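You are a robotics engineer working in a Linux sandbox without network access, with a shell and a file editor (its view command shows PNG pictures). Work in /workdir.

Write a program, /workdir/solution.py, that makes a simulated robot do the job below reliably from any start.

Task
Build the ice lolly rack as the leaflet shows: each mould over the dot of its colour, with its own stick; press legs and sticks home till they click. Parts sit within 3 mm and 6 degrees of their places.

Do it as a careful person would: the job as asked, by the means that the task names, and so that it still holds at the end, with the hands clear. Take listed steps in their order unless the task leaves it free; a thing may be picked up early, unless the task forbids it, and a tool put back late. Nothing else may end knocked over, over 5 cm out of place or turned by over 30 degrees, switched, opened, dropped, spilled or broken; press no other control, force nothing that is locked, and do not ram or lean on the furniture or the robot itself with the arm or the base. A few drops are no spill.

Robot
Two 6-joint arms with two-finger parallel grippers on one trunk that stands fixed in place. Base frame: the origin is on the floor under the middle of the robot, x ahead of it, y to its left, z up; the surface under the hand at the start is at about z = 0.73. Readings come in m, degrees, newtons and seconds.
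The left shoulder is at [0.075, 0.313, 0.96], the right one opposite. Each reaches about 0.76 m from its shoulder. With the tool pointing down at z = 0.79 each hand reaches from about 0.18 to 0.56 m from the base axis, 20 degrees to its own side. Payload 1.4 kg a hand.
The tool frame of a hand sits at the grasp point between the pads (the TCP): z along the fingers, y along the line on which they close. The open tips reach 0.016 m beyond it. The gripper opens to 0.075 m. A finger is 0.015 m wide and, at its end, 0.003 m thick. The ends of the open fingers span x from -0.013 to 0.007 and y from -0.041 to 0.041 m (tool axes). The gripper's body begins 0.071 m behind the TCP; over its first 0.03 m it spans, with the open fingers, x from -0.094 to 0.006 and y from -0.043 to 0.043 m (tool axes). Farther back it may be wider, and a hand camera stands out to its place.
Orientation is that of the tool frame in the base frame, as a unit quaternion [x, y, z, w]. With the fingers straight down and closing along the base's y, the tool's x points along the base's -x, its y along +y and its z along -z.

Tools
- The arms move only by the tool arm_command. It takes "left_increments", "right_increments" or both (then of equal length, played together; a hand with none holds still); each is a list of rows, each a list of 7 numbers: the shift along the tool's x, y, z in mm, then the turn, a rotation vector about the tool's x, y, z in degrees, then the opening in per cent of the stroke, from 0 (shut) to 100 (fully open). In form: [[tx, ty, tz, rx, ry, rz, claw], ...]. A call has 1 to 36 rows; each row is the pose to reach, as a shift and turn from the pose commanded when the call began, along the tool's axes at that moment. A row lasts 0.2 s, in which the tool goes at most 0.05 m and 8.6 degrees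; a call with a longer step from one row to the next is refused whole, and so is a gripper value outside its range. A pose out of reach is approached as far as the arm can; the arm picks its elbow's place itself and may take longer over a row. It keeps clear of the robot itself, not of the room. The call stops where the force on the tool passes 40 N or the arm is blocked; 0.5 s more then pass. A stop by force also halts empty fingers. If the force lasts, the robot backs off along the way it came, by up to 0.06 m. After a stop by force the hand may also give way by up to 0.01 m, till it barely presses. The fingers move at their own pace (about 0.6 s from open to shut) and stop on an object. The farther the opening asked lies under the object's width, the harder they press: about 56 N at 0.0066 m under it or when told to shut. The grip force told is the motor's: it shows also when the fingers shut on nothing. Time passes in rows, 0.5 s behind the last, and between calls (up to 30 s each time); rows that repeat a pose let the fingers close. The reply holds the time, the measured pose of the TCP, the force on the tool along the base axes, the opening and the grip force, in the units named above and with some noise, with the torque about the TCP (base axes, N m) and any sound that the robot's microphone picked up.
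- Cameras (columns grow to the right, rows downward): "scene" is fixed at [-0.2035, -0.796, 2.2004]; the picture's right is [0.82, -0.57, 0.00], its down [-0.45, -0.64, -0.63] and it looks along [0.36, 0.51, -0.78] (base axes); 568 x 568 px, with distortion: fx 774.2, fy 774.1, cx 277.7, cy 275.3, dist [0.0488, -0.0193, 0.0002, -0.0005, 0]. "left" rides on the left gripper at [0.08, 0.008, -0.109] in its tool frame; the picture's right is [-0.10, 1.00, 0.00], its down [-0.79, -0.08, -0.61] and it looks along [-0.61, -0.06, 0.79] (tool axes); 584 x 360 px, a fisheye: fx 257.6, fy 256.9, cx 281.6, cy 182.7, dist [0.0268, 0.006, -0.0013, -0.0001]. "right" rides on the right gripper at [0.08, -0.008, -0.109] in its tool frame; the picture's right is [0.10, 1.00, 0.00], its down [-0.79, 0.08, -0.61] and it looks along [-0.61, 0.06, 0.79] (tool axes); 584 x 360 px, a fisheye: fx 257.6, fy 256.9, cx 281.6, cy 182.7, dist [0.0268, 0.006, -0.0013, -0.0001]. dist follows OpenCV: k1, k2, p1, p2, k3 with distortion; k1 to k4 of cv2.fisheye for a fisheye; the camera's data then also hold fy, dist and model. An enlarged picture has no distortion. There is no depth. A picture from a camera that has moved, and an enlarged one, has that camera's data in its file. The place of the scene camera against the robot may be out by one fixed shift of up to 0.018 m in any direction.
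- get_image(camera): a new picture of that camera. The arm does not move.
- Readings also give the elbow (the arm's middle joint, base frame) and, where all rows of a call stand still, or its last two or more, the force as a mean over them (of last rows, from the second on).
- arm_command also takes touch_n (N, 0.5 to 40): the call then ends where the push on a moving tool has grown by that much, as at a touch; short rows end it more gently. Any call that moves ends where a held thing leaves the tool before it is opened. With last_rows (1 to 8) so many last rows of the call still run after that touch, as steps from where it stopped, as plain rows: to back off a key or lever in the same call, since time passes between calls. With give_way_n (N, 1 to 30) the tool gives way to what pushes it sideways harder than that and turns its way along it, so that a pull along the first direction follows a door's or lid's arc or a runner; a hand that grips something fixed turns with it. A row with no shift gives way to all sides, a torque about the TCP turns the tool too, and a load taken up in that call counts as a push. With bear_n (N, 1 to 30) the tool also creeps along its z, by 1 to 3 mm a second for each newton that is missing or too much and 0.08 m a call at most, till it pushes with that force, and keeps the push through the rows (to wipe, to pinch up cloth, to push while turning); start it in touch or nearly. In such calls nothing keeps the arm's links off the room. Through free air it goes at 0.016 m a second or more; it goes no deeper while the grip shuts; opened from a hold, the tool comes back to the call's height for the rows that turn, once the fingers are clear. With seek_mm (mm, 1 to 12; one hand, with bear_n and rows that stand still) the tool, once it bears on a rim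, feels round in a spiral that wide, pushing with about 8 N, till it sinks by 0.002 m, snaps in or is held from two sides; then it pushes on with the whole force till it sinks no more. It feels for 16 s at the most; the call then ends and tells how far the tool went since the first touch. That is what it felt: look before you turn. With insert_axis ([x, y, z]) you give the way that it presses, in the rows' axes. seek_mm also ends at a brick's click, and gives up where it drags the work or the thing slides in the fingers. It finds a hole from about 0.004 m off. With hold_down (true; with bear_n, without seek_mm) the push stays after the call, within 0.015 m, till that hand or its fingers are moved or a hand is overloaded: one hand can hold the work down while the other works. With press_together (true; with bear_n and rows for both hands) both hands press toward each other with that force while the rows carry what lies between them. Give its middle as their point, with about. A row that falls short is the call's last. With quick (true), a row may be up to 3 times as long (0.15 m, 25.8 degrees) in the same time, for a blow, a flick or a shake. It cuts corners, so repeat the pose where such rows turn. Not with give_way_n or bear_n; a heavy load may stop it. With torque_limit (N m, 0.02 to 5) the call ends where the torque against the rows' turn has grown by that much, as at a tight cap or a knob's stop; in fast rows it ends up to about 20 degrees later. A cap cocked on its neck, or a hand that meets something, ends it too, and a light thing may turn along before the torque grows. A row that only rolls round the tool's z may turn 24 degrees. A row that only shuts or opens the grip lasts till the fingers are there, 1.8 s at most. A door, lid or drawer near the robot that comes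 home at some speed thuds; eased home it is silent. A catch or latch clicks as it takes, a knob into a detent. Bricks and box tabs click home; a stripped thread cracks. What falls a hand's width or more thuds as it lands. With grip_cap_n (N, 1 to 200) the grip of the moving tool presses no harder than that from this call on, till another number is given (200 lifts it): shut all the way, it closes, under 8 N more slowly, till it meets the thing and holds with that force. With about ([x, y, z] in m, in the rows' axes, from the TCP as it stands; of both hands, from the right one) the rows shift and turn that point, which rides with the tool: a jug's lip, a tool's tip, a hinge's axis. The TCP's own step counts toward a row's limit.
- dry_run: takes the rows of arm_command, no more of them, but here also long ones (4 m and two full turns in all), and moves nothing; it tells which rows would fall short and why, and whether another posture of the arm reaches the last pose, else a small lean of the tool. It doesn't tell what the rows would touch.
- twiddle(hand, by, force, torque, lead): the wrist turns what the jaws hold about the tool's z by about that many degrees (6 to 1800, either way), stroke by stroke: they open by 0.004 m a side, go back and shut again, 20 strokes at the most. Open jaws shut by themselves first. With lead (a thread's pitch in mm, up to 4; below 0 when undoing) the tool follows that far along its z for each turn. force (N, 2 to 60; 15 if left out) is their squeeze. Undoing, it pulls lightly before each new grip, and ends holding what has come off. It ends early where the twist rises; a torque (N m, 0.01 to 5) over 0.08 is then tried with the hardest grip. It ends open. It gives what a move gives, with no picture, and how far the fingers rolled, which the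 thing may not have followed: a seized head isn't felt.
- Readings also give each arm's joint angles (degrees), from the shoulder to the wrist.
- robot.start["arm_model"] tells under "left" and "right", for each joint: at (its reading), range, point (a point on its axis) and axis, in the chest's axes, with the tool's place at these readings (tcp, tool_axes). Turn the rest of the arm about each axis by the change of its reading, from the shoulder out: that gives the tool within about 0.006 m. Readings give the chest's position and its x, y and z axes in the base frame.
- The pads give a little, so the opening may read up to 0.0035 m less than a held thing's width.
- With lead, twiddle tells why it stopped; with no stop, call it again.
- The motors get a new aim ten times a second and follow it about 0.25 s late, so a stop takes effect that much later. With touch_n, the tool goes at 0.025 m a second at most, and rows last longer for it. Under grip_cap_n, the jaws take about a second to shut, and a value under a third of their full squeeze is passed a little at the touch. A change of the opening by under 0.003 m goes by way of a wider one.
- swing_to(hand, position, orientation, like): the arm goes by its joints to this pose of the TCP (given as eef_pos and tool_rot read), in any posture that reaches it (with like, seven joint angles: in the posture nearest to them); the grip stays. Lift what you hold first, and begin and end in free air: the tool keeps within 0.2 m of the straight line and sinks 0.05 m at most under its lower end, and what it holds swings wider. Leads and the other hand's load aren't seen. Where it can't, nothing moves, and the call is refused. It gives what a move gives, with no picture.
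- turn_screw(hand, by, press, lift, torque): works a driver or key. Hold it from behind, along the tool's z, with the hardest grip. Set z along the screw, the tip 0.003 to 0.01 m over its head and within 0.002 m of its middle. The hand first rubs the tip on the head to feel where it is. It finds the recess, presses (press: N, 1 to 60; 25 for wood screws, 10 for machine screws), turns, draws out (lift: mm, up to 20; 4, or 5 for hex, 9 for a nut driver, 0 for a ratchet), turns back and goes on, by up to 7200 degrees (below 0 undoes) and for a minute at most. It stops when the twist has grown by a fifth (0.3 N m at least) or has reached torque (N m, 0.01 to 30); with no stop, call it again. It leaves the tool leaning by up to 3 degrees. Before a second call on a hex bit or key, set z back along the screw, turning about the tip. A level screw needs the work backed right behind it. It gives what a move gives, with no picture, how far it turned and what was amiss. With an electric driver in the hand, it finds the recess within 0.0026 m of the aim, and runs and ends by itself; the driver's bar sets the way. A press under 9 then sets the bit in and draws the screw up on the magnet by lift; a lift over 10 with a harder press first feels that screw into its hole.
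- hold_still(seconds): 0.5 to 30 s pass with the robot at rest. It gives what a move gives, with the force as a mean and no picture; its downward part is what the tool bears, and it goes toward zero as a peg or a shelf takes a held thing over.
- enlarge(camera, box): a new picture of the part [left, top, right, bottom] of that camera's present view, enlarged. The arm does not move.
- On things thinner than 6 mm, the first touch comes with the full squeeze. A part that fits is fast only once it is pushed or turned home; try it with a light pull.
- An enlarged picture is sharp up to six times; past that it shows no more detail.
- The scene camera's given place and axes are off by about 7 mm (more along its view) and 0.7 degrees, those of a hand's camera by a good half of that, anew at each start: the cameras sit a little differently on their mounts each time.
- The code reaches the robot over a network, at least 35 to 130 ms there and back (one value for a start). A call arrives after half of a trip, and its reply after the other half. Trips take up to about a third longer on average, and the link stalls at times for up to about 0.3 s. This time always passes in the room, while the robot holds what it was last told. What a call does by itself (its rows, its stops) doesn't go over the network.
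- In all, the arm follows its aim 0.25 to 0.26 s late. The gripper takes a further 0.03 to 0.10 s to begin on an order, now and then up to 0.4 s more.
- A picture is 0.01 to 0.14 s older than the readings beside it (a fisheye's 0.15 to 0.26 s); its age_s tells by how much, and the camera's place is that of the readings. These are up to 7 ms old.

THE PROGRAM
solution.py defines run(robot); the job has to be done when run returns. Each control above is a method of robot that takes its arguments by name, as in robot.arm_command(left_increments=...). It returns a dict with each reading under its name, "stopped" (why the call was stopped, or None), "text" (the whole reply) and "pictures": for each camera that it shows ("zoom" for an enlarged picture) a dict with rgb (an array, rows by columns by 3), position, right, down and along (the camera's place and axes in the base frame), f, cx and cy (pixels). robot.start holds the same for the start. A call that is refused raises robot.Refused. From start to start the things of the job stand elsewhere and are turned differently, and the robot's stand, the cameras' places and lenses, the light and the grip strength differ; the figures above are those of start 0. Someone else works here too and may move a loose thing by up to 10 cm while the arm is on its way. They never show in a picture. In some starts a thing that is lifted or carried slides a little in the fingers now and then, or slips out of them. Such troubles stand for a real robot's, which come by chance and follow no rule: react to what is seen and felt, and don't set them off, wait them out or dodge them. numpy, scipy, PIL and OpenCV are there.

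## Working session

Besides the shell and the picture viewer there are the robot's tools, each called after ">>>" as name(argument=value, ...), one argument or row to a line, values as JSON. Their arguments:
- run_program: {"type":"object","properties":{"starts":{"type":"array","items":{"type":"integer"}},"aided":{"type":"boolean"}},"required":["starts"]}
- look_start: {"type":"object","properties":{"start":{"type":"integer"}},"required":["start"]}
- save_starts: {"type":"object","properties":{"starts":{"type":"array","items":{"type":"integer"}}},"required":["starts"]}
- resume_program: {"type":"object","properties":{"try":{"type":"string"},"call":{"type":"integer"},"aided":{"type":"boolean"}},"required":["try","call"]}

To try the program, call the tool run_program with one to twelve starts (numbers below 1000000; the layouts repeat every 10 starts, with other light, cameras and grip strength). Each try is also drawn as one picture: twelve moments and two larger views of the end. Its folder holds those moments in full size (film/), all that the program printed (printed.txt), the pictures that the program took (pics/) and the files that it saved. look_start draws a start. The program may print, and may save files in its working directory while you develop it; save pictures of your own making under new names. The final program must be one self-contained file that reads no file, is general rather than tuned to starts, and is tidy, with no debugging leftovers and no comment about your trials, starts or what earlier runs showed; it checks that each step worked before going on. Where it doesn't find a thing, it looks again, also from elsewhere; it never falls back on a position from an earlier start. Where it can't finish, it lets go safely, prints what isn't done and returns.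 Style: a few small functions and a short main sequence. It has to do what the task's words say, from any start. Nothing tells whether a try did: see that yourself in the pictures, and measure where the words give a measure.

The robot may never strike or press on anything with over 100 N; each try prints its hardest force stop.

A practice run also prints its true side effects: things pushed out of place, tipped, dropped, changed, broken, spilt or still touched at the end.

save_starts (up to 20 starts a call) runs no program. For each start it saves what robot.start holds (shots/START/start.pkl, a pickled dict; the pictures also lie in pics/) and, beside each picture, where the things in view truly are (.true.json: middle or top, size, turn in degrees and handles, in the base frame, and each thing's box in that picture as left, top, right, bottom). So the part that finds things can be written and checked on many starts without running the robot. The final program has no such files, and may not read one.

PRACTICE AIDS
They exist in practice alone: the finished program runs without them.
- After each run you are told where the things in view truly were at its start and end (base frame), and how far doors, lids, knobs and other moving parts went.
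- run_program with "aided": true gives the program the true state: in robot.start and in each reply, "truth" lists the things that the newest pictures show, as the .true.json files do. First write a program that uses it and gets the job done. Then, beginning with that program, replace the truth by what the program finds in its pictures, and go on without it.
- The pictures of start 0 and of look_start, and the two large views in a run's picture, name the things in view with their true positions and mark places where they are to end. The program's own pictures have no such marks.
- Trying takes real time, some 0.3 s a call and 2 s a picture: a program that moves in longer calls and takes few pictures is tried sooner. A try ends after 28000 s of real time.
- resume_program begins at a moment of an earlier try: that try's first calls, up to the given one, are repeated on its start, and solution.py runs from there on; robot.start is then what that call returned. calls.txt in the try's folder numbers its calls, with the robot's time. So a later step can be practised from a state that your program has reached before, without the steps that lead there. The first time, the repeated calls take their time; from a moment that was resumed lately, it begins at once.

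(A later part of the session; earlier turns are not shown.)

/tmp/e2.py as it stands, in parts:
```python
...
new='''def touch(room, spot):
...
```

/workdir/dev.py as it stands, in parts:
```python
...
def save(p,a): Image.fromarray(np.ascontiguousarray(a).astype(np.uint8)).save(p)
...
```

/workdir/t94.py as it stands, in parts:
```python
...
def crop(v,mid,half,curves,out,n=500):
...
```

>>> run_program(
  starts=[110,111,112,113,114,115,116,117,118,119],
)

```text
start 110: the program ran to its end; ended at 2055 s after 1216 calls; force stops 0; side effects: none; picture: runs/032_start110/film.png
truly, at the start (base frame, m): drip pan middle [0.37, -0.21, 0.752], turned -90.0 degrees; rack plate middle [0.33, 0.09, 0.756], turned -90.0 degrees; lolly mould middle [0.63, 0.425, 0.77], turned 12.0 degrees; lolly mould middle [0.45, 0.513, 0.781], turned 88.0 degrees; lolly mould middle [0.443, 0.341, 0.781], turned -97.0 degrees; lolly mould middle [0.49, 0.411, 0.781], turned -44.0 degrees; lolly mould middle [0.563, 0.191, 0.781], turned 98.0 degrees; lolly mould middle [0.502, 0.282, 0.781], turned 176.0 degrees; rack leg middle [0.375, 0.425, 0.791], turned -90.0 degrees; rack leg middle [0.375, 0.345, 0.791], turned -90.0 degrees; lolly stick middle [0.471, -0.215, 0.758], turned 30.0 degrees; lolly stick middle [0.652, -0.138, 0.745], turned 97.0 degrees; lolly stick middle [0.458, -0.323, 0.753], turned 142.0 degrees; lolly stick middle [0.441, -0.285, 0.754], turned 48.0 degrees; lolly stick middle [0.577, -0.026, 0.758], turned -159.0 degrees; lolly stick middle [0.284, -0.15, 0.76], turned 26.0 degrees
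truly, at the end (base frame, m): drip pan middle [0.455, 0.092, 0.758], turned -90.0 degrees; rack plate middle [0.455, 0.09, 0.833], turned -90.0 degrees; lolly mould middle [0.455, 0.191, 0.812], turned -90.0 degrees; lolly mould middle [0.454, 0.152, 0.812], turned 90.0 degrees; lolly mould middle [0.456, 0.109, 0.812], turned -90.0 degrees; lolly mould middle [0.455, 0.07, 0.812], turned -90.0 degrees; lolly mould middle [0.455, 0.029, 0.812], turned 91.0 degrees; lolly mould middle [0.455, -0.011, 0.812], turned 90.0 degrees; rack leg middle [0.455, 0.228, 0.796], turned -90.0 degrees; rack leg middle [0.455, -0.046, 0.796], turned -90.0 degrees; lolly stick middle [0.454, 0.191, 0.842], turned 90.0 degrees; lolly stick middle [0.454, 0.151, 0.842], turned 90.0 degrees; lolly stick middle [0.455, 0.109, 0.842], turned 90.0 degrees; lolly stick middle [0.455, 0.07, 0.843], turned 90.0 degrees; lolly stick middle [0.456, 0.029, 0.842], turned -90.0 degrees; lolly stick middle [0.455, -0.011, 0.842], turned 91.0 degrees
neither hand can get at the orange stick.
the fingers have missed the yellow stick.
All parts are in place.

start 111: the program ran to its end; ended at 2427 s after 1354 calls; force stops 0; side effects: none; picture: runs/032_start111/film.png
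truly, at the start (base frame, m): drip pan middle [0.404, -0.433, 0.752], turned -110.0 degrees; rack plate middle [0.38, -0.06, 0.756], turned -90.0 degrees; lolly mould middle [0.337, 0.254, 0.781], turned -26.0 degrees; lolly mould middle [0.521, 0.132, 0.781], turned -67.0 degrees; lolly mould middle [0.701, 0.274, 0.77], turned -3.0 degrees; lolly mould middle [0.392, 0.361, 0.781], turned -41.0 degrees; lolly mould middle [0.714, 0.323, 0.743], turned -33.0 degrees; lolly mould middle [0.537, 0.35, 0.781], turned 156.0 degrees; rack leg middle [0.425, 0.275, 0.791], turned -90.0 degrees; rack leg middle [0.425, 0.195, 0.791], turned -90.0 degrees; lolly stick middle [0.615, -0.033, 0.758], turned 176.0 degrees; lolly stick middle [0.683, -0.466, 0.742], turned -172.0 degrees; lolly stick middle [0.603, -0.118, 0.758], turned -98.0 degrees; lolly stick middle [0.473, -0.253, 0.758], turned -164.0 degrees; lolly stick middle [0.678, -0.656, 0.747], turned 146.0 degrees; lolly stick middle [0.568, -0.255, 0.758], turned 158.0 degrees
truly, at the end (base frame, m): drip pan middle [0.505, -0.061, 0.758], turned -91.0 degrees; rack plate middle [0.506, -0.06, 0.833], turned -90.0 degrees; lolly mould middle [0.506, 0.039, 0.812], turned -90.0 degrees; lolly mould middle [0.505, 0.001, 0.812], turned -90.0 degrees; lolly mould middle [0.506, -0.039, 0.812], turned -90.0 degrees; lolly mould middle [0.505, -0.08, 0.812], turned -91.0 degrees; lolly mould middle [0.506, -0.12, 0.812], turned -90.0 degrees; lolly mould middle [0.506, -0.161, 0.812], turned 90.0 degrees; rack leg middle [0.505, -0.197, 0.796], turned -90.0 degrees; rack leg middle [0.506, 0.077, 0.796], turned -90.0 degrees; lolly stick middle [0.506, 0.039, 0.842], turned 89.0 degrees; lolly stick middle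 [0.504, 0.001, 0.842], turned 90.0 degrees; lolly stick middle [0.506, -0.039, 0.842], turned 91.0 degrees; lolly stick middle [0.505, -0.08, 0.842], turned 91.0 degrees; lolly stick middle [0.506, -0.12, 0.842], turned -90.0 degrees; lolly stick middle [0.505, -0.161, 0.842], turned -89.0 degrees
neither hand can get at the blue mould.
neither hand can get at the orange stick.
All parts are in place.

start 112: the program ran to its end; ended at 2085 s after 1209 calls; force stops 0; side effects: none; picture: runs/032_start112/film.png
truly, at the start (base frame, m): drip pan middle [0.394, -0.444, 0.752], turned 100.0 degrees; rack plate middle [0.33, -0.06, 0.756], turned -90.0 degrees; lolly mould middle [0.482, 0.267, 0.781], turned 18.0 degrees; lolly mould middle [0.299, 0.149, 0.781], turned -180.0 degrees; lolly mould middle [0.633, 0.218, 0.77], turned 75.0 degrees; lolly mould middle [0.549, 0.04, 0.781], turned -29.0 degrees; lolly mould middle [0.473, 0.336, 0.781], turned 179.0 degrees; lolly mould middle [0.366, 0.351, 0.781], turned 161.0 degrees; rack leg middle [0.375, 0.275, 0.791], turned -90.0 degrees; rack leg middle [0.375, 0.195, 0.791], turned -90.0 degrees; lolly stick middle [0.482, -0.427, 0.758], turned -54.0 degrees; lolly stick middle [0.477, -0.259, 0.758], turned 18.0 degrees; lolly stick middle [0.606, -0.489, 0.747], turned 108.0 degrees; lolly stick middle [0.647, -0.316, 0.746], turned -85.0 degrees; lolly stick middle [0.369, -0.206, 0.758], turned 139.0 degrees; lolly stick middle [0.602, -0.411, 0.76], turned -175.0 degrees
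truly, at the end (base frame, m): drip pan middle [0.456, -0.06, 0.758], turned 90.0 degrees; rack plate middle [0.456, -0.059, 0.833], turned -90.0 degrees; lolly mould middle [0.456, 0.042, 0.812], turned 90.0 degrees; lolly mould middle [0.455, 0.001, 0.812], turned 90.0 degrees; lolly mould middle [0.455, -0.038, 0.812], turned 90.0 degrees; lolly mould middle [0.457, -0.079, 0.812], turned -91.0 degrees; lolly mould middle [0.456, -0.118, 0.812], turned 90.0 degrees; lolly mould middle [0.456, -0.159, 0.812], turned 90.0 degrees; rack leg middle [0.457, 0.078, 0.796], turned -90.0 degrees; rack leg middle [0.456, -0.196, 0.796], turned -90.0 degrees; lolly stick middle [0.455, 0.042, 0.843], turned -90.0 degrees; lolly stick middle [0.455, 0.001, 0.842], turned -91.0 degrees; lolly stick middle [0.455, -0.038, 0.842], turned -90.0 degrees; lolly stick middle [0.456, -0.079, 0.842], turned 89.0 degrees; lolly stick middle [0.456, -0.118, 0.842], turned 89.0 degrees; lolly stick middle [0.456, -0.159, 0.842], turned -92.0 degrees
neither hand can get at the yellow stick.
All parts are in place.

start 113: the program ran to its end; ended at 2288 s after 1351 calls; force stops 0; side effects: none; picture: runs/032_start113/film.png
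truly, at the start (base frame, m): drip pan middle [0.305, -0.334, 0.752], turned 85.0 degrees; rack plate middle [0.33, 0.04, 0.756], turned -90.0 degrees; lolly mould middle [0.614, 0.493, 0.775], turned -7.0 degrees; lolly mould middle [0.503, 0.413, 0.754], turned -96.0 degrees; lolly mould middle [0.599, 0.299, 0.782], turned 13.0 degrees; lolly mould middle [0.393, 0.435, 0.781], turned -53.0 degrees; lolly mould middle [0.55, 0.019, 0.781], turned -70.0 degrees; lolly mould middle [0.46, 0.329, 0.781], turned 137.0 degrees; rack leg middle [0.375, 0.375, 0.791], turned -90.0 degrees; rack leg middle [0.375, 0.295, 0.791], turned -90.0 degrees; lolly stick middle [0.483, -0.285, 0.758], turned -166.0 degrees; lolly stick middle [0.398, -0.144, 0.758], turned -156.0 degrees; lolly stick middle [0.471, -0.436, 0.756], turned -172.0 degrees; lolly stick middle [0.536, -0.088, 0.758], turned 50.0 degrees; lolly stick middle [0.468, -0.169, 0.758], turned -161.0 degrees; lolly stick middle [0.477, -0.357, 0.758], turned 35.0 degrees
truly, at the end (base frame, m): drip pan middle [0.455, 0.042, 0.758], turned -91.0 degrees; rack plate middle [0.456, 0.042, 0.833], turned -90.0 degrees; lolly mould middle [0.456, 0.142, 0.812], turned -92.0 degrees; lolly mould middle [0.455, 0.103, 0.812], turned -90.0 degrees; lolly mould middle [0.456, 0.061, 0.812], turned -91.0 degrees; lolly mould middle [0.455, 0.023, 0.812], turned -90.0 degrees; lolly mould middle [0.456, -0.019, 0.812], turned -91.0 degrees; lolly mould middle [0.455, -0.059, 0.812], turned 90.0 degrees; rack leg middle [0.455, 0.178, 0.796], turned -90.0 degrees; rack leg middle [0.455, -0.096, 0.796], turned 90.0 degrees; lolly stick middle [0.456, 0.142, 0.842], turned 89.0 degrees; lolly stick middle [0.455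, 0.103, 0.842], turned 91.0 degrees; lolly stick middle [0.455, 0.061, 0.842], turned 90.0 degrees; lolly stick middle [0.456, 0.023, 0.842], turned 88.0 degrees; lolly stick middle [0.456, -0.019, 0.842], turned 89.0 degrees; lolly stick middle [0.454, -0.059, 0.842], turned 90.0 degrees
neither hand can get at the orange mould.
the fingers have missed the orange mould.
the orange mould does not go into its place.
All parts are in place.

start 114: the program ran to its end; ended at 3024 s after 1806 calls; force stops 0; side effects: none; picture: runs/032_start114/film.png
truly, at the start (base frame, m): drip pan middle [0.42, -0.31, 0.752], turned -90.0 degrees; rack plate middle [0.38, -0.01, 0.756], turned -90.0 degrees; lolly mould middle [0.7, 0.415, 0.77], turned 130.0 degrees; lolly mould middle [0.5, 0.441, 0.776], turned 4.0 degrees; lolly mould middle [0.692, 0.266, 0.77], turned 143.0 degrees; lolly mould middle [0.411, 0.413, 0.781], turned 69.0 degrees; lolly mould middle [0.558, 0.4, 0.782], turned 22.0 degrees; lolly mould middle [0.597, 0.006, 0.781], turned -141.0 degrees; rack leg middle [0.425, 0.325, 0.791], turned -90.0 degrees; rack leg middle [0.425, 0.245, 0.791], turned -90.0 degrees; lolly stick middle [0.499, -0.332, 0.758], turned 146.0 degrees; lolly stick middle [0.601, -0.063, 0.758], turned -154.0 degrees; lolly stick middle [0.516, -0.233, 0.758], turned -18.0 degrees; lolly stick middle [0.684, -0.417, 0.747], turned 94.0 degrees; lolly stick middle [0.594, -0.124, 0.758], turned -151.0 degrees; lolly stick middle [0.521, -0.405, 0.758], turned -150.0 degrees
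truly, at the end (base frame, m): drip pan middle [0.502, -0.012, 0.758], turned -90.0 degrees; rack plate middle [0.503, -0.01, 0.833], turned -90.0 degrees; lolly mould middle [0.503, 0.09, 0.812], turned 90.0 degrees; lolly mould middle [0.502, 0.05, 0.812], turned -90.0 degrees; lolly mould middle [0.502, 0.01, 0.812], turned 90.0 degrees; lolly mould middle [0.503, -0.03, 0.812], turned 90.0 degrees; lolly mould middle [0.502, -0.069, 0.812], turned 90.0 degrees; lolly mould middle [0.503, -0.111, 0.812], turned -90.0 degrees; rack leg middle [0.503, 0.126, 0.796], turned -90.0 degrees; rack leg middle [0.503, -0.148, 0.796], turned -90.0 degrees; lolly stick middle [0.503, 0.09, 0.842], turned 90.0 degrees; lolly stick middle [0.501, 0.05, 0.842], turned 90.0 degrees; lolly stick middle [0.503, 0.01, 0.842], turned -90.0 degrees; lolly stick middle [0.503, -0.03, 0.842], turned -90.0 degrees; lolly stick middle [0.501, -0.069, 0.842], turned -90.0 degrees; lolly stick middle [0.503, -0.111, 0.842], turned 90.0 degrees
the blue stick is caught on something.
the right hand is caught on something.
All parts are in place.

start 115: the program ran to its end; ended at 1965 s after 1182 calls; force stops 0; side effects: none; picture: runs/032_start115/film.png
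truly, at the start (base frame, m): drip pan middle [0.461, -0.433, 0.752], turned -85.0 degrees; rack plate middle [0.33, -0.01, 0.756], turned -90.0 degrees; lolly mould middle [0.46, 0.188, 0.781], turned -69.0 degrees; lolly mould middle [0.358, 0.29, 0.781], turned -91.0 degrees; lolly mould middle [0.449, 0.315, 0.781], turned -54.0 degrees; lolly mould middle [0.425, 0.438, 0.777], turned -152.0 degrees; lolly mould middle [0.645, 0.298, 0.77], turned 58.0 degrees; lolly mould middle [0.495, 0.384, 0.781], turned 16.0 degrees; rack leg middle [0.375, 0.325, 0.791], turned -90.0 degrees; rack leg middle [0.375, 0.245, 0.791], turned -90.0 degrees; lolly stick middle [0.294, -0.236, 0.758], turned -90.0 degrees; lolly stick middle [0.401, -0.188, 0.758], turned -78.0 degrees; lolly stick middle [0.634, -0.294, 0.742], turned -178.0 degrees; lolly stick middle [0.594, -0.36, 0.758], turned 5.0 degrees; lolly stick middle [0.379, -0.254, 0.758], turned 158.0 degrees; lolly stick middle [0.542, -0.013, 0.753], turned 180.0 degrees
truly, at the end (base frame, m): drip pan middle [0.455, -0.009, 0.758], turned -89.0 degrees; rack plate middle [0.454, -0.011, 0.833], turned -90.0 degrees; lolly mould middle [0.454, 0.091, 0.812], turned -90.0 degrees; lolly mould middle [0.454, 0.05, 0.812], turned -90.0 degrees; lolly mould middle [0.454, 0.011, 0.812], turned -90.0 degrees; lolly mould middle [0.454, -0.029, 0.812], turned 90.0 degrees; lolly mould middle [0.454, -0.071, 0.812], turned 90.0 degrees; lolly mould middle [0.455, -0.11, 0.812], turned 90.0 degrees; rack leg middle [0.455, -0.147, 0.796], turned -90.0 degrees; rack leg middle [0.455, 0.127, 0.796], turned -90.0 degrees; lolly stick middle [0.454, 0.091, 0.842], turned -89.0 degrees; lolly stick middle [0.454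, 0.05, 0.842], turned -90.0 degrees; lolly stick middle [0.454, 0.011, 0.842], turned 90.0 degrees; lolly stick middle [0.454, -0.029, 0.843], turned 90.0 degrees; lolly stick middle [0.453, -0.071, 0.842], turned 90.0 degrees; lolly stick middle [0.455, -0.11, 0.843], turned -89.0 degrees
the leg has slid in the fingers.
All parts are in place.

start 116: the program ran to its end; ended at 2115 s after 1222 calls; force stops 0; side effects: none; picture: runs/032_start116/film.png
truly, at the start (base frame, m): drip pan middle [0.32, -0.31, 0.752], turned -90.0 degrees; rack plate middle [0.28, -0.01, 0.756], turned -90.0 degrees; lolly mould middle [0.475, 0.437, 0.77], turned -88.0 degrees; lolly mould middle [0.285, 0.406, 0.781], turned 61.0 degrees; lolly mould middle [0.41, 0.242, 0.781], turned -37.0 degrees; lolly mould middle [0.589, 0.425, 0.77], turned 67.0 degrees; lolly mould middle [0.609, 0.239, 0.743], turned 174.0 degrees; lolly mould middle [0.513, -0.031, 0.781], turned -105.0 degrees; rack leg middle [0.325, 0.325, 0.791], turned -90.0 degrees; rack leg middle [0.325, 0.245, 0.791], turned -90.0 degrees; lolly stick middle [0.481, -0.507, 0.747], turned -124.0 degrees; lolly stick middle [0.441, -0.287, 0.758], turned 99.0 degrees; lolly stick middle [0.252, -0.359, 0.758], turned 96.0 degrees; lolly stick middle [0.545, -0.374, 0.758], turned -28.0 degrees; lolly stick middle [0.417, -0.206, 0.757], turned -129.0 degrees; lolly stick middle [0.433, -0.368, 0.758], turned 29.0 degrees
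truly, at the end (base frame, m): drip pan middle [0.405, -0.009, 0.758], turned 90.0 degrees; rack plate middle [0.405, -0.011, 0.833], turned -90.0 degrees; lolly mould middle [0.405, 0.089, 0.812], turned -90.0 degrees; lolly mould middle [0.404, 0.049, 0.812], turned 90.0 degrees; lolly mould middle [0.404, 0.009, 0.812], turned -90.0 degrees; lolly mould middle [0.406, -0.031, 0.812], turned 90.0 degrees; lolly mould middle [0.406, -0.071, 0.812], turned -90.0 degrees; lolly mould middle [0.405, -0.111, 0.812], turned -91.0 degrees; rack leg middle [0.405, 0.127, 0.796], turned -90.0 degrees; rack leg middle [0.405, -0.147, 0.796], turned -90.0 degrees; lolly stick middle [0.405, 0.089, 0.843], turned -90.0 degrees; lolly stick middle [0.404, 0.049, 0.842], turned -90.0 degrees; lolly stick middle [0.404, 0.009, 0.842], turned 90.0 degrees; lolly stick middle [0.406, -0.031, 0.842], turned 89.0 degrees; lolly stick middle [0.406, -0.071, 0.842], turned -91.0 degrees; lolly stick middle [0.404, -0.111, 0.842], turned 90.0 degrees
All parts are in place.

start 117: the program ran to its end; ended at 1979 s after 1182 calls; force stops 0; side effects: none; picture: runs/032_start117/film.png
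truly, at the start (base frame, m): drip pan middle [0.376, -0.415, 0.752], turned 85.0 degrees; rack plate middle [0.28, -0.01, 0.756], turned -90.0 degrees; lolly mould middle [0.299, 0.206, 0.781], turned 94.0 degrees; lolly mould middle [0.584, 0.318, 0.77], turned 89.0 degrees; lolly mould middle [0.525, -0.129, 0.781], turned 139.0 degrees; lolly mould middle [0.25, 0.317, 0.781], turned 132.0 degrees; lolly mould middle [0.392, 0.39, 0.781], turned 38.0 degrees; lolly mould middle [0.511, 0.014, 0.781], turned 26.0 degrees; rack leg middle [0.325, 0.325, 0.791], turned -90.0 degrees; rack leg middle [0.325, 0.245, 0.791], turned -90.0 degrees; lolly stick middle [0.556, -0.507, 0.747], turned 50.0 degrees; lolly stick middle [0.297, -0.284, 0.758], turned 174.0 degrees; lolly stick middle [0.25, -0.364, 0.758], turned 92.0 degrees; lolly stick middle [0.399, -0.247, 0.758], turned -141.0 degrees; lolly stick middle [0.459, -0.265, 0.758], turned 59.0 degrees; lolly stick middle [0.569, -0.394, 0.752], turned 179.0 degrees
truly, at the end (base frame, m): drip pan middle [0.404, -0.011, 0.758], turned -90.0 degrees; rack plate middle [0.404, -0.011, 0.833], turned -90.0 degrees; lolly mould middle [0.404, 0.088, 0.812], turned 90.0 degrees; lolly mould middle [0.404, 0.048, 0.812], turned 90.0 degrees; lolly mould middle [0.403, 0.009, 0.812], turned -90.0 degrees; lolly mould middle [0.404, -0.03, 0.812], turned 91.0 degrees; lolly mould middle [0.403, -0.071, 0.812], turned 90.0 degrees; lolly mould middle [0.404, -0.11, 0.812], turned 89.0 degrees; rack leg middle [0.405, 0.127, 0.796], turned -90.0 degrees; rack leg middle [0.405, -0.147, 0.796], turned -90.0 degrees; lolly stick middle [0.405, 0.088, 0.842], turned 90.0 degrees; lolly stick middle [0.404, 0.048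, 0.842], turned -90.0 degrees; lolly stick middle [0.404, 0.009, 0.843], turned -89.0 degrees; lolly stick middle [0.404, -0.03, 0.842], turned -90.0 degrees; lolly stick middle [0.402, -0.071, 0.842], turned 90.0 degrees; lolly stick middle [0.404, -0.11, 0.842], turned -91.0 degrees
All parts are in place.

start 118: the program ran to its end; ended at 2357 s after 1360 calls; force stops 0; side effects: none; picture: runs/032_start118/film.png
truly, at the start (base frame, m): drip pan middle [0.423, -0.466, 0.752], turned -70.0 degrees; rack plate middle [0.38, -0.06, 0.756], turned -90.0 degrees; lolly mould middle [0.68, 0.236, 0.77], turned -38.0 degrees; lolly mould middle [0.74, 0.398, 0.743], turned 14.0 degrees; lolly mould middle [0.38, 0.139, 0.781], turned -120.0 degrees; lolly mould middle [0.466, 0.336, 0.781], turned -112.0 degrees; lolly mould middle [0.532, 0.256, 0.781], turned 1.0 degrees; lolly mould middle [0.605, 0.326, 0.784], turned -146.0 degrees; rack leg middle [0.425, 0.275, 0.791], turned -90.0 degrees; rack leg middle [0.425, 0.195, 0.791], turned -90.0 degrees; lolly stick middle [0.591, -0.016, 0.758], turned 45.0 degrees; lolly stick middle [0.546, -0.539, 0.747], turned -66.0 degrees; lolly stick middle [0.348, -0.221, 0.759], turned 28.0 degrees; lolly stick middle [0.535, -0.389, 0.758], turned 168.0 degrees; lolly stick middle [0.624, -0.059, 0.758], turned -85.0 degrees; lolly stick middle [0.548, -0.473, 0.75], turned 90.0 degrees
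truly, at the end (base frame, m): drip pan middle [0.505, -0.059, 0.758], turned -90.0 degrees; rack plate middle [0.505, -0.06, 0.833], turned -90.0 degrees; lolly mould middle [0.506, 0.039, 0.812], turned -90.0 degrees; lolly mould middle [0.506, 0.001, 0.812], turned 90.0 degrees; lolly mould middle [0.505, -0.041, 0.812], turned -91.0 degrees; lolly mould middle [0.506, -0.079, 0.812], turned -90.0 degrees; lolly mould middle [0.504, -0.121, 0.812], turned 89.0 degrees; lolly mould middle [0.504, -0.161, 0.812], turned -90.0 degrees; rack leg middle [0.506, 0.077, 0.796], turned -90.0 degrees; rack leg middle [0.505, -0.197, 0.796], turned -90.0 degrees; lolly stick middle [0.506, 0.039, 0.842], turned 89.0 degrees; lolly stick middle [0.505, 0.001, 0.842], turned -90.0 degrees; lolly stick middle [0.506, -0.041, 0.842], turned 89.0 degrees; lolly stick middle [0.506, -0.079, 0.842], turned -91.0 degrees; lolly stick middle [0.504, -0.121, 0.842], turned 87.0 degrees; lolly stick middle [0.504, -0.161, 0.842], turned 91.0 degrees
neither hand can get at the orange mould.
neither hand can get at the orange mould.
the fingers have missed the red stick.
All parts are in place.

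start 119: the program ran to its end; ended at 2039 s after 1167 calls; force stops 0; side effects: none; picture: runs/032_start119/film.png
truly, at the start (base frame, m): drip pan middle [0.237, -0.392, 0.752], turned -90.0 degrees; rack plate middle [0.23, -0.06, 0.756], turned -90.0 degrees; lolly mould middle [0.401, 0.353, 0.781], turned 35.0 degrees; lolly mould middle [0.389, 0.191, 0.781], turned 46.0 degrees; lolly mould middle [0.502, 0.365, 0.782], turned 48.0 degrees; lolly mould middle [0.311, 0.131, 0.781], turned 169.0 degrees; lolly mould middle [0.526, 0.199, 0.77], turned -159.0 degrees; lolly mould middle [0.326, 0.354, 0.781], turned 147.0 degrees; rack leg middle [0.275, 0.275, 0.791], turned -90.0 degrees; rack leg middle [0.275, 0.195, 0.791], turned -90.0 degrees; lolly stick middle [0.445, 0.0, 0.758], turned 49.0 degrees; lolly stick middle [0.54, -0.41, 0.743], turned 150.0 degrees; lolly stick middle [0.451, -0.175, 0.758], turned 147.0 degrees; lolly stick middle [0.446, -0.383, 0.758], turned -9.0 degrees; lolly stick middle [0.302, -0.276, 0.758], turned -63.0 degrees; lolly stick middle [0.363, -0.449, 0.758], turned -33.0 degrees
truly, at the end (base frame, m): drip pan middle [0.356, -0.06, 0.758], turned 90.0 degrees; rack plate middle [0.355, -0.059, 0.833], turned -90.0 degrees; lolly mould middle [0.354, 0.042, 0.812], turned 90.0 degrees; lolly mould middle [0.355, 0.002, 0.812], turned 90.0 degrees; lolly mould middle [0.355, -0.04, 0.812], turned 90.0 degrees; lolly mould middle [0.355, -0.08, 0.812], turned 90.0 degrees; lolly mould middle [0.355, -0.119, 0.812], turned 90.0 degrees; lolly mould middle [0.354, -0.158, 0.812], turned 90.0 degrees; rack leg middle [0.355, -0.196, 0.796], turned -90.0 degrees; rack leg middle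 [0.355, 0.078, 0.796], turned -90.0 degrees; lolly stick middle [0.355, 0.042, 0.842], turned -89.0 degrees; lolly stick middle [0.354, 0.002, 0.842], turned -90.0 degrees; lolly stick middle [0.355, -0.04, 0.842], turned 90.0 degrees; lolly stick middle [0.355, -0.08, 0.843], turned -92.0 degrees; lolly stick middle [0.355, -0.119, 0.842], turned 90.0 degrees; lolly stick middle [0.354, -0.157, 0.842], turned 89.0 degrees
the leg is caught on something.
All parts are in place.
```

```bash
cd /workdir; cmp final.py solution.py && echo same; ls runs/032_start110 runs/032_start110/film; head -5 runs/032_start110/calls.txt | cut -c1-250; for s in 110 111 112 113 114 115 116 117 118 119; do echo $s snaps $(grep -o snap runs/032_start$s/calls.txt | wc -l) pops $(grep -ow pop runs/032_start$s/calls.txt | wc -l) thuds $(grep -o thud runs/032_start$s/calls.txt | wc -l) stopped $(grep -ci stop runs/032_start$s/calls.txt); done
```

```text
same
runs/032_start110:
calls.txt
film
film.png
pics
printed.txt
solution.py

runs/032_start110/film:
00_0s.png
01_54s.png
02_103s.png
03_170s.png
04_308s.png
05_467s.png
06_751s.png
07_928s.png
08_1144s.png
09_1421s.png
10_1748s.png
11_2055s.png
1 4.0 s arm_command
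2 6.0 s arm_command
3 7.0 s hold_still
4 7.1 s get_image
5 9.5 s arm_command
110 snaps 0 pops 0 thuds 0 stopped 0
111 snaps 0 pops 0 thuds 0 stopped 0
112 snaps 0 pops 0 thuds 0 stopped 0
113 snaps 0 pops 0 thuds 0 stopped 0
114 snaps 0 pops 0 thuds 0 stopped 0
115 snaps 0 pops 0 thuds 0 stopped 0
116 snaps 0 pops 0 thuds 0 stopped 0
117 snaps 0 pops 0 thuds 0 stopped 0
118 snaps 0 pops 0 thuds 0 stopped 0
119 snaps 0 pops 0 thuds 0 stopped 0
```

View /workdir/runs/032_start118/film.png

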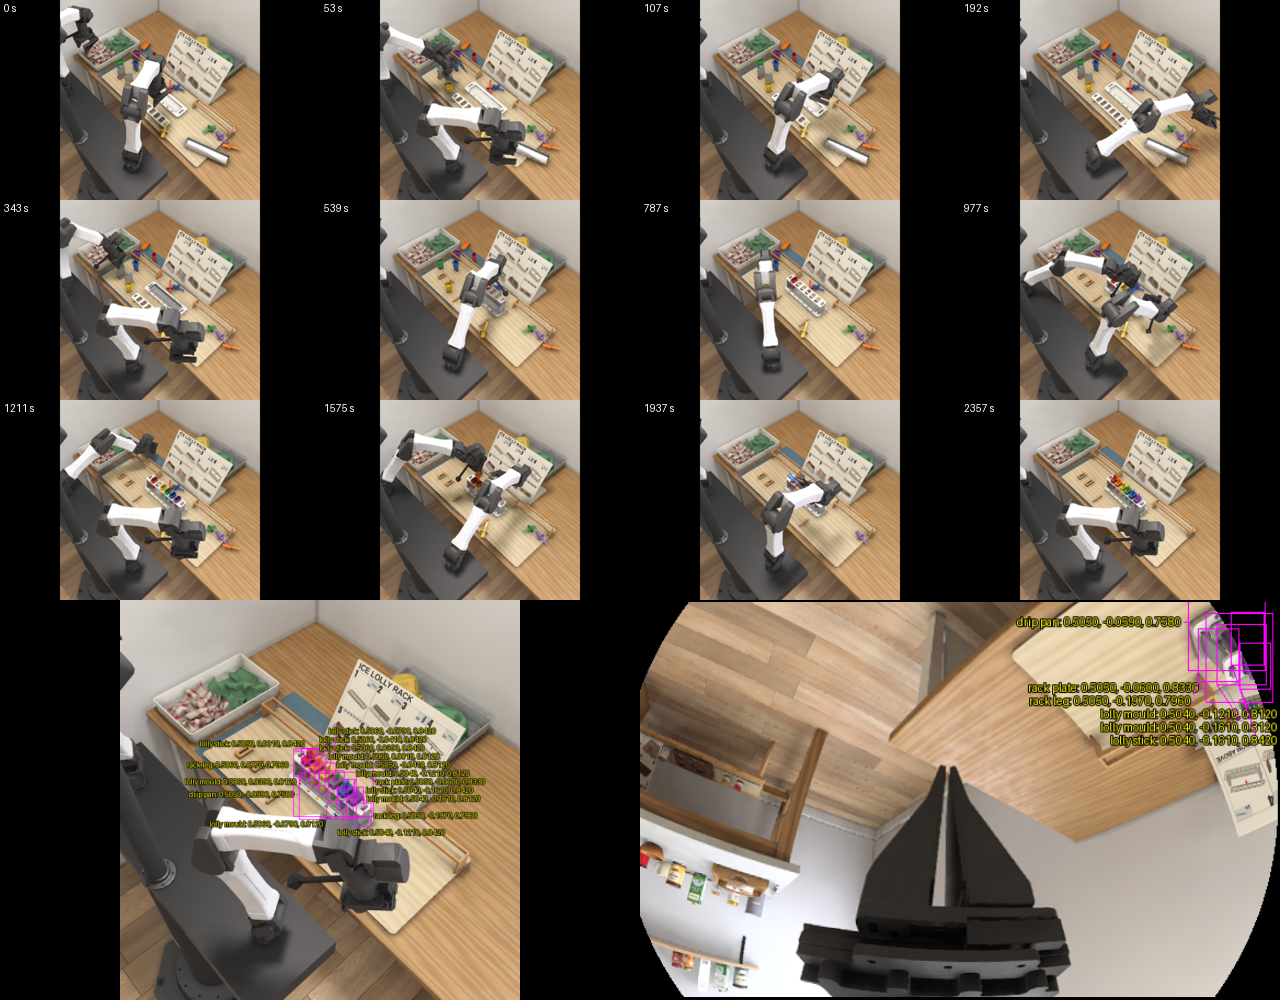

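```bash
cd /workdir && ls runs/032_start110/pics | tail -8; python3 - <<'EOF'
from PIL import Image, ImageDraw
import glob,numpy as np,cv2
W=Image.new('RGB',(5*400,2*400))
for k,s in enumerate(range(110,120)):
    f=sorted(glob.glob(f'runs/032_start{s}/film/11_*.png'))[0]; im=Image.open(f).convert('RGB')
    hsv=cv2.cvtColor(np.array(im),cv2.COLOR_RGB2HSV)
    m=(hsv[...,0]>105)&(hsv[...,0]<150)&(hsv[...,1]>130)&(hsv[...,2]>60)
    n,lab,st,c=cv2.connectedComponentsWithStats(cv2.dilate(m.astype('uint8'),np.ones((5,5))))
    x,y=c[1+st[1:,4].argmax()]; r=im.size[0]*0.13
    t=im.crop((int(x-r*1.25),int(y-r*1.15),int(x+r*.75),int(y+r*.85))).resize((400,400),Image.LANCZOS); ImageDraw.Draw(t).text((5,5),str(s),fill=(255,255,0))
    W.paste(t,(k%5*400,k//5*400))
W.save('v/ends.png'); print(im.size)
EOF
```

```text
989_zoom.json
989_zoom.png
991_zoom.json
991_zoom.png
996_zoom.json
996_zoom.png
999_zoom.json
999_zoom.png
(640, 400)
```

View /workdir/v/ends.png

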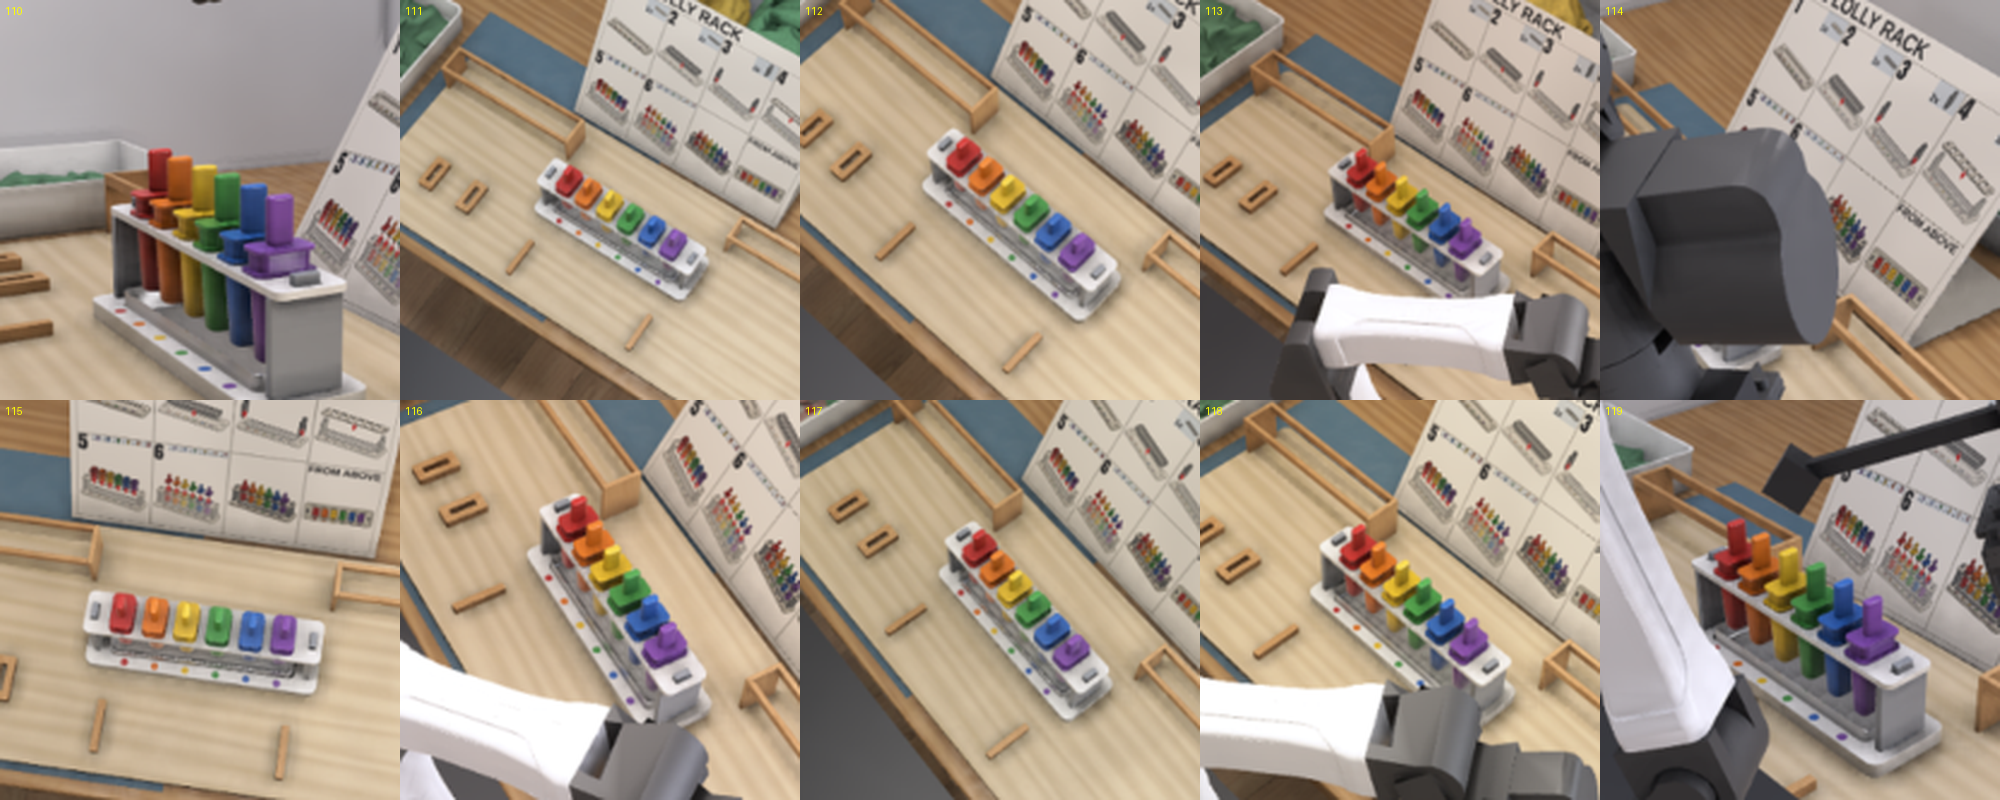

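```bash
cd /workdir && python3 - <<'EOF'
from PIL import Image
import glob,os
fs=sorted(glob.glob('runs/032_start114/pics/*.png'),key=lambda f:int(os.path.basename(f).split('_')[0]))[-6:]
W=Image.new('RGB',(3*560,2*460))
for k,f in enumerate(fs):
    im=Image.open(f).convert('RGB'); im.thumbnail((560,460)); W.paste(im,(k%3*560,k//3*460))
W.save('v/e114.png'); print(fs)
EOF
cat runs/032_start11*/printed.txt | sort | uniq -c; cmp solution.py runs/032_start114/solution.py && echo "solution.py is the file that was run"
```

```text
['runs/032_start114/pics/1862_zoom.png', 'runs/032_start114/pics/1865_zoom.png', 'runs/032_start114/pics/1868_zoom.png', 'runs/032_start114/pics/1874_zoom.png', 'runs/032_start114/pics/1877_zoom.png', 'runs/032_start114/pics/1880_zoom.png']
     10 All parts are in place.
      1 neither hand can get at the blue mould.
      3 neither hand can get at the orange mould.
      2 neither hand can get at the orange stick.
      1 neither hand can get at the yellow stick.
      1 the blue stick is caught on something.
      1 the fingers have missed the orange mould.
      1 the fingers have missed the red stick.
      1 the fingers have missed the yellow stick.
      1 the leg has slid in the fingers.
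      1 the leg is caught on something.
      1 the orange mould does not go into its place.
      1 the right hand is caught on something.
solution.py is the file that was run
```

View /workdir/v/e114.png

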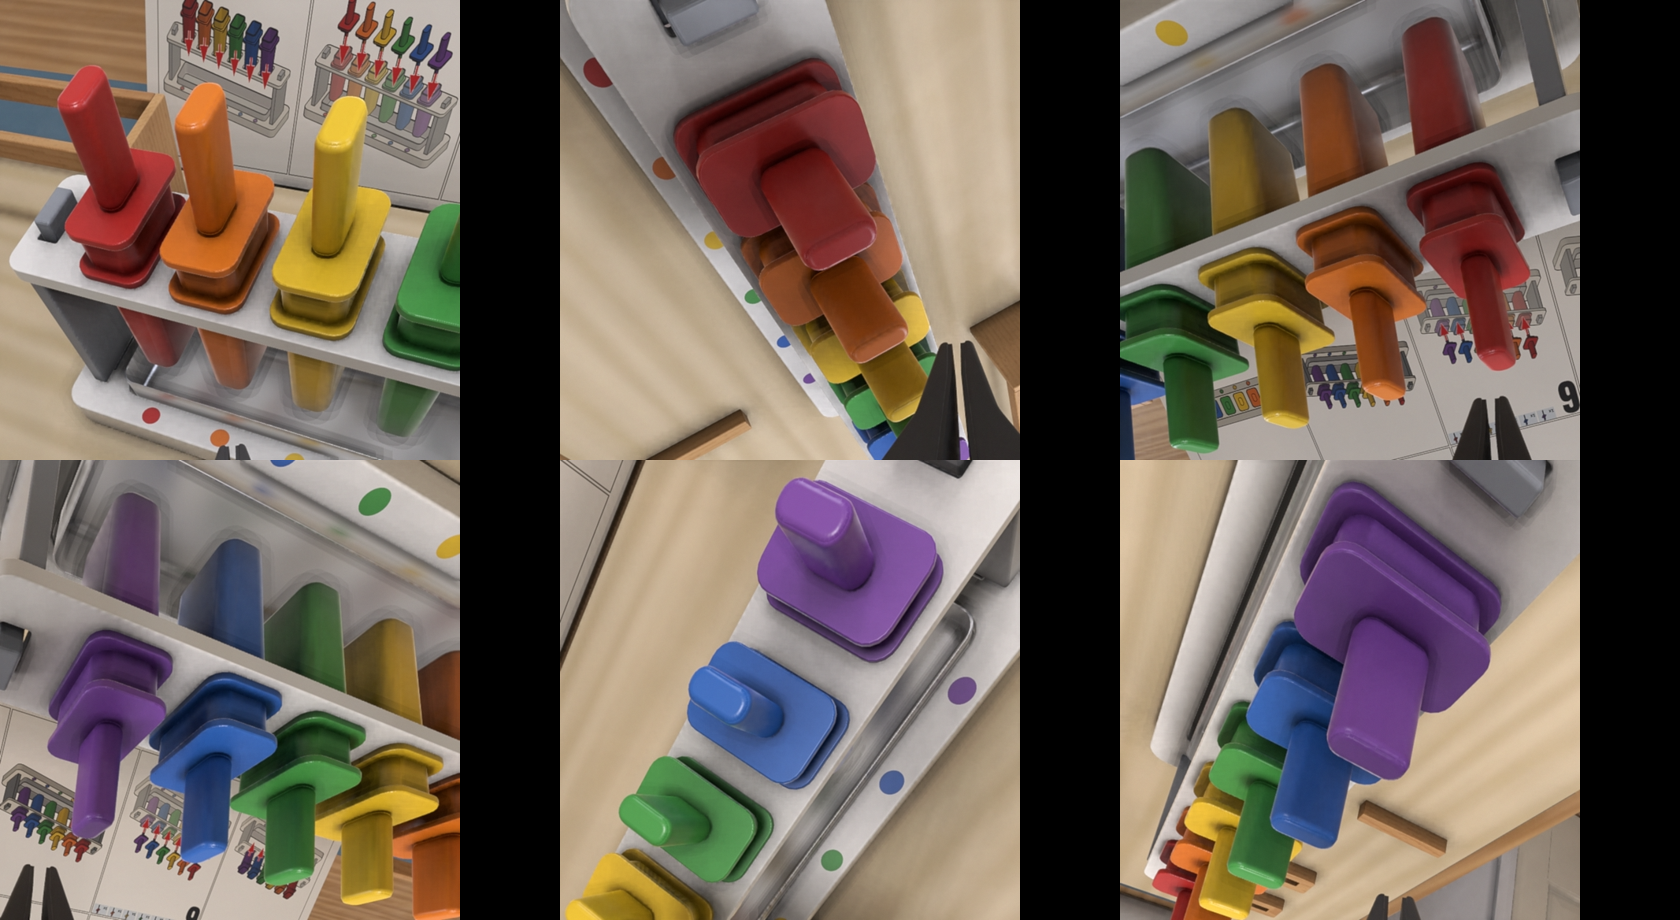

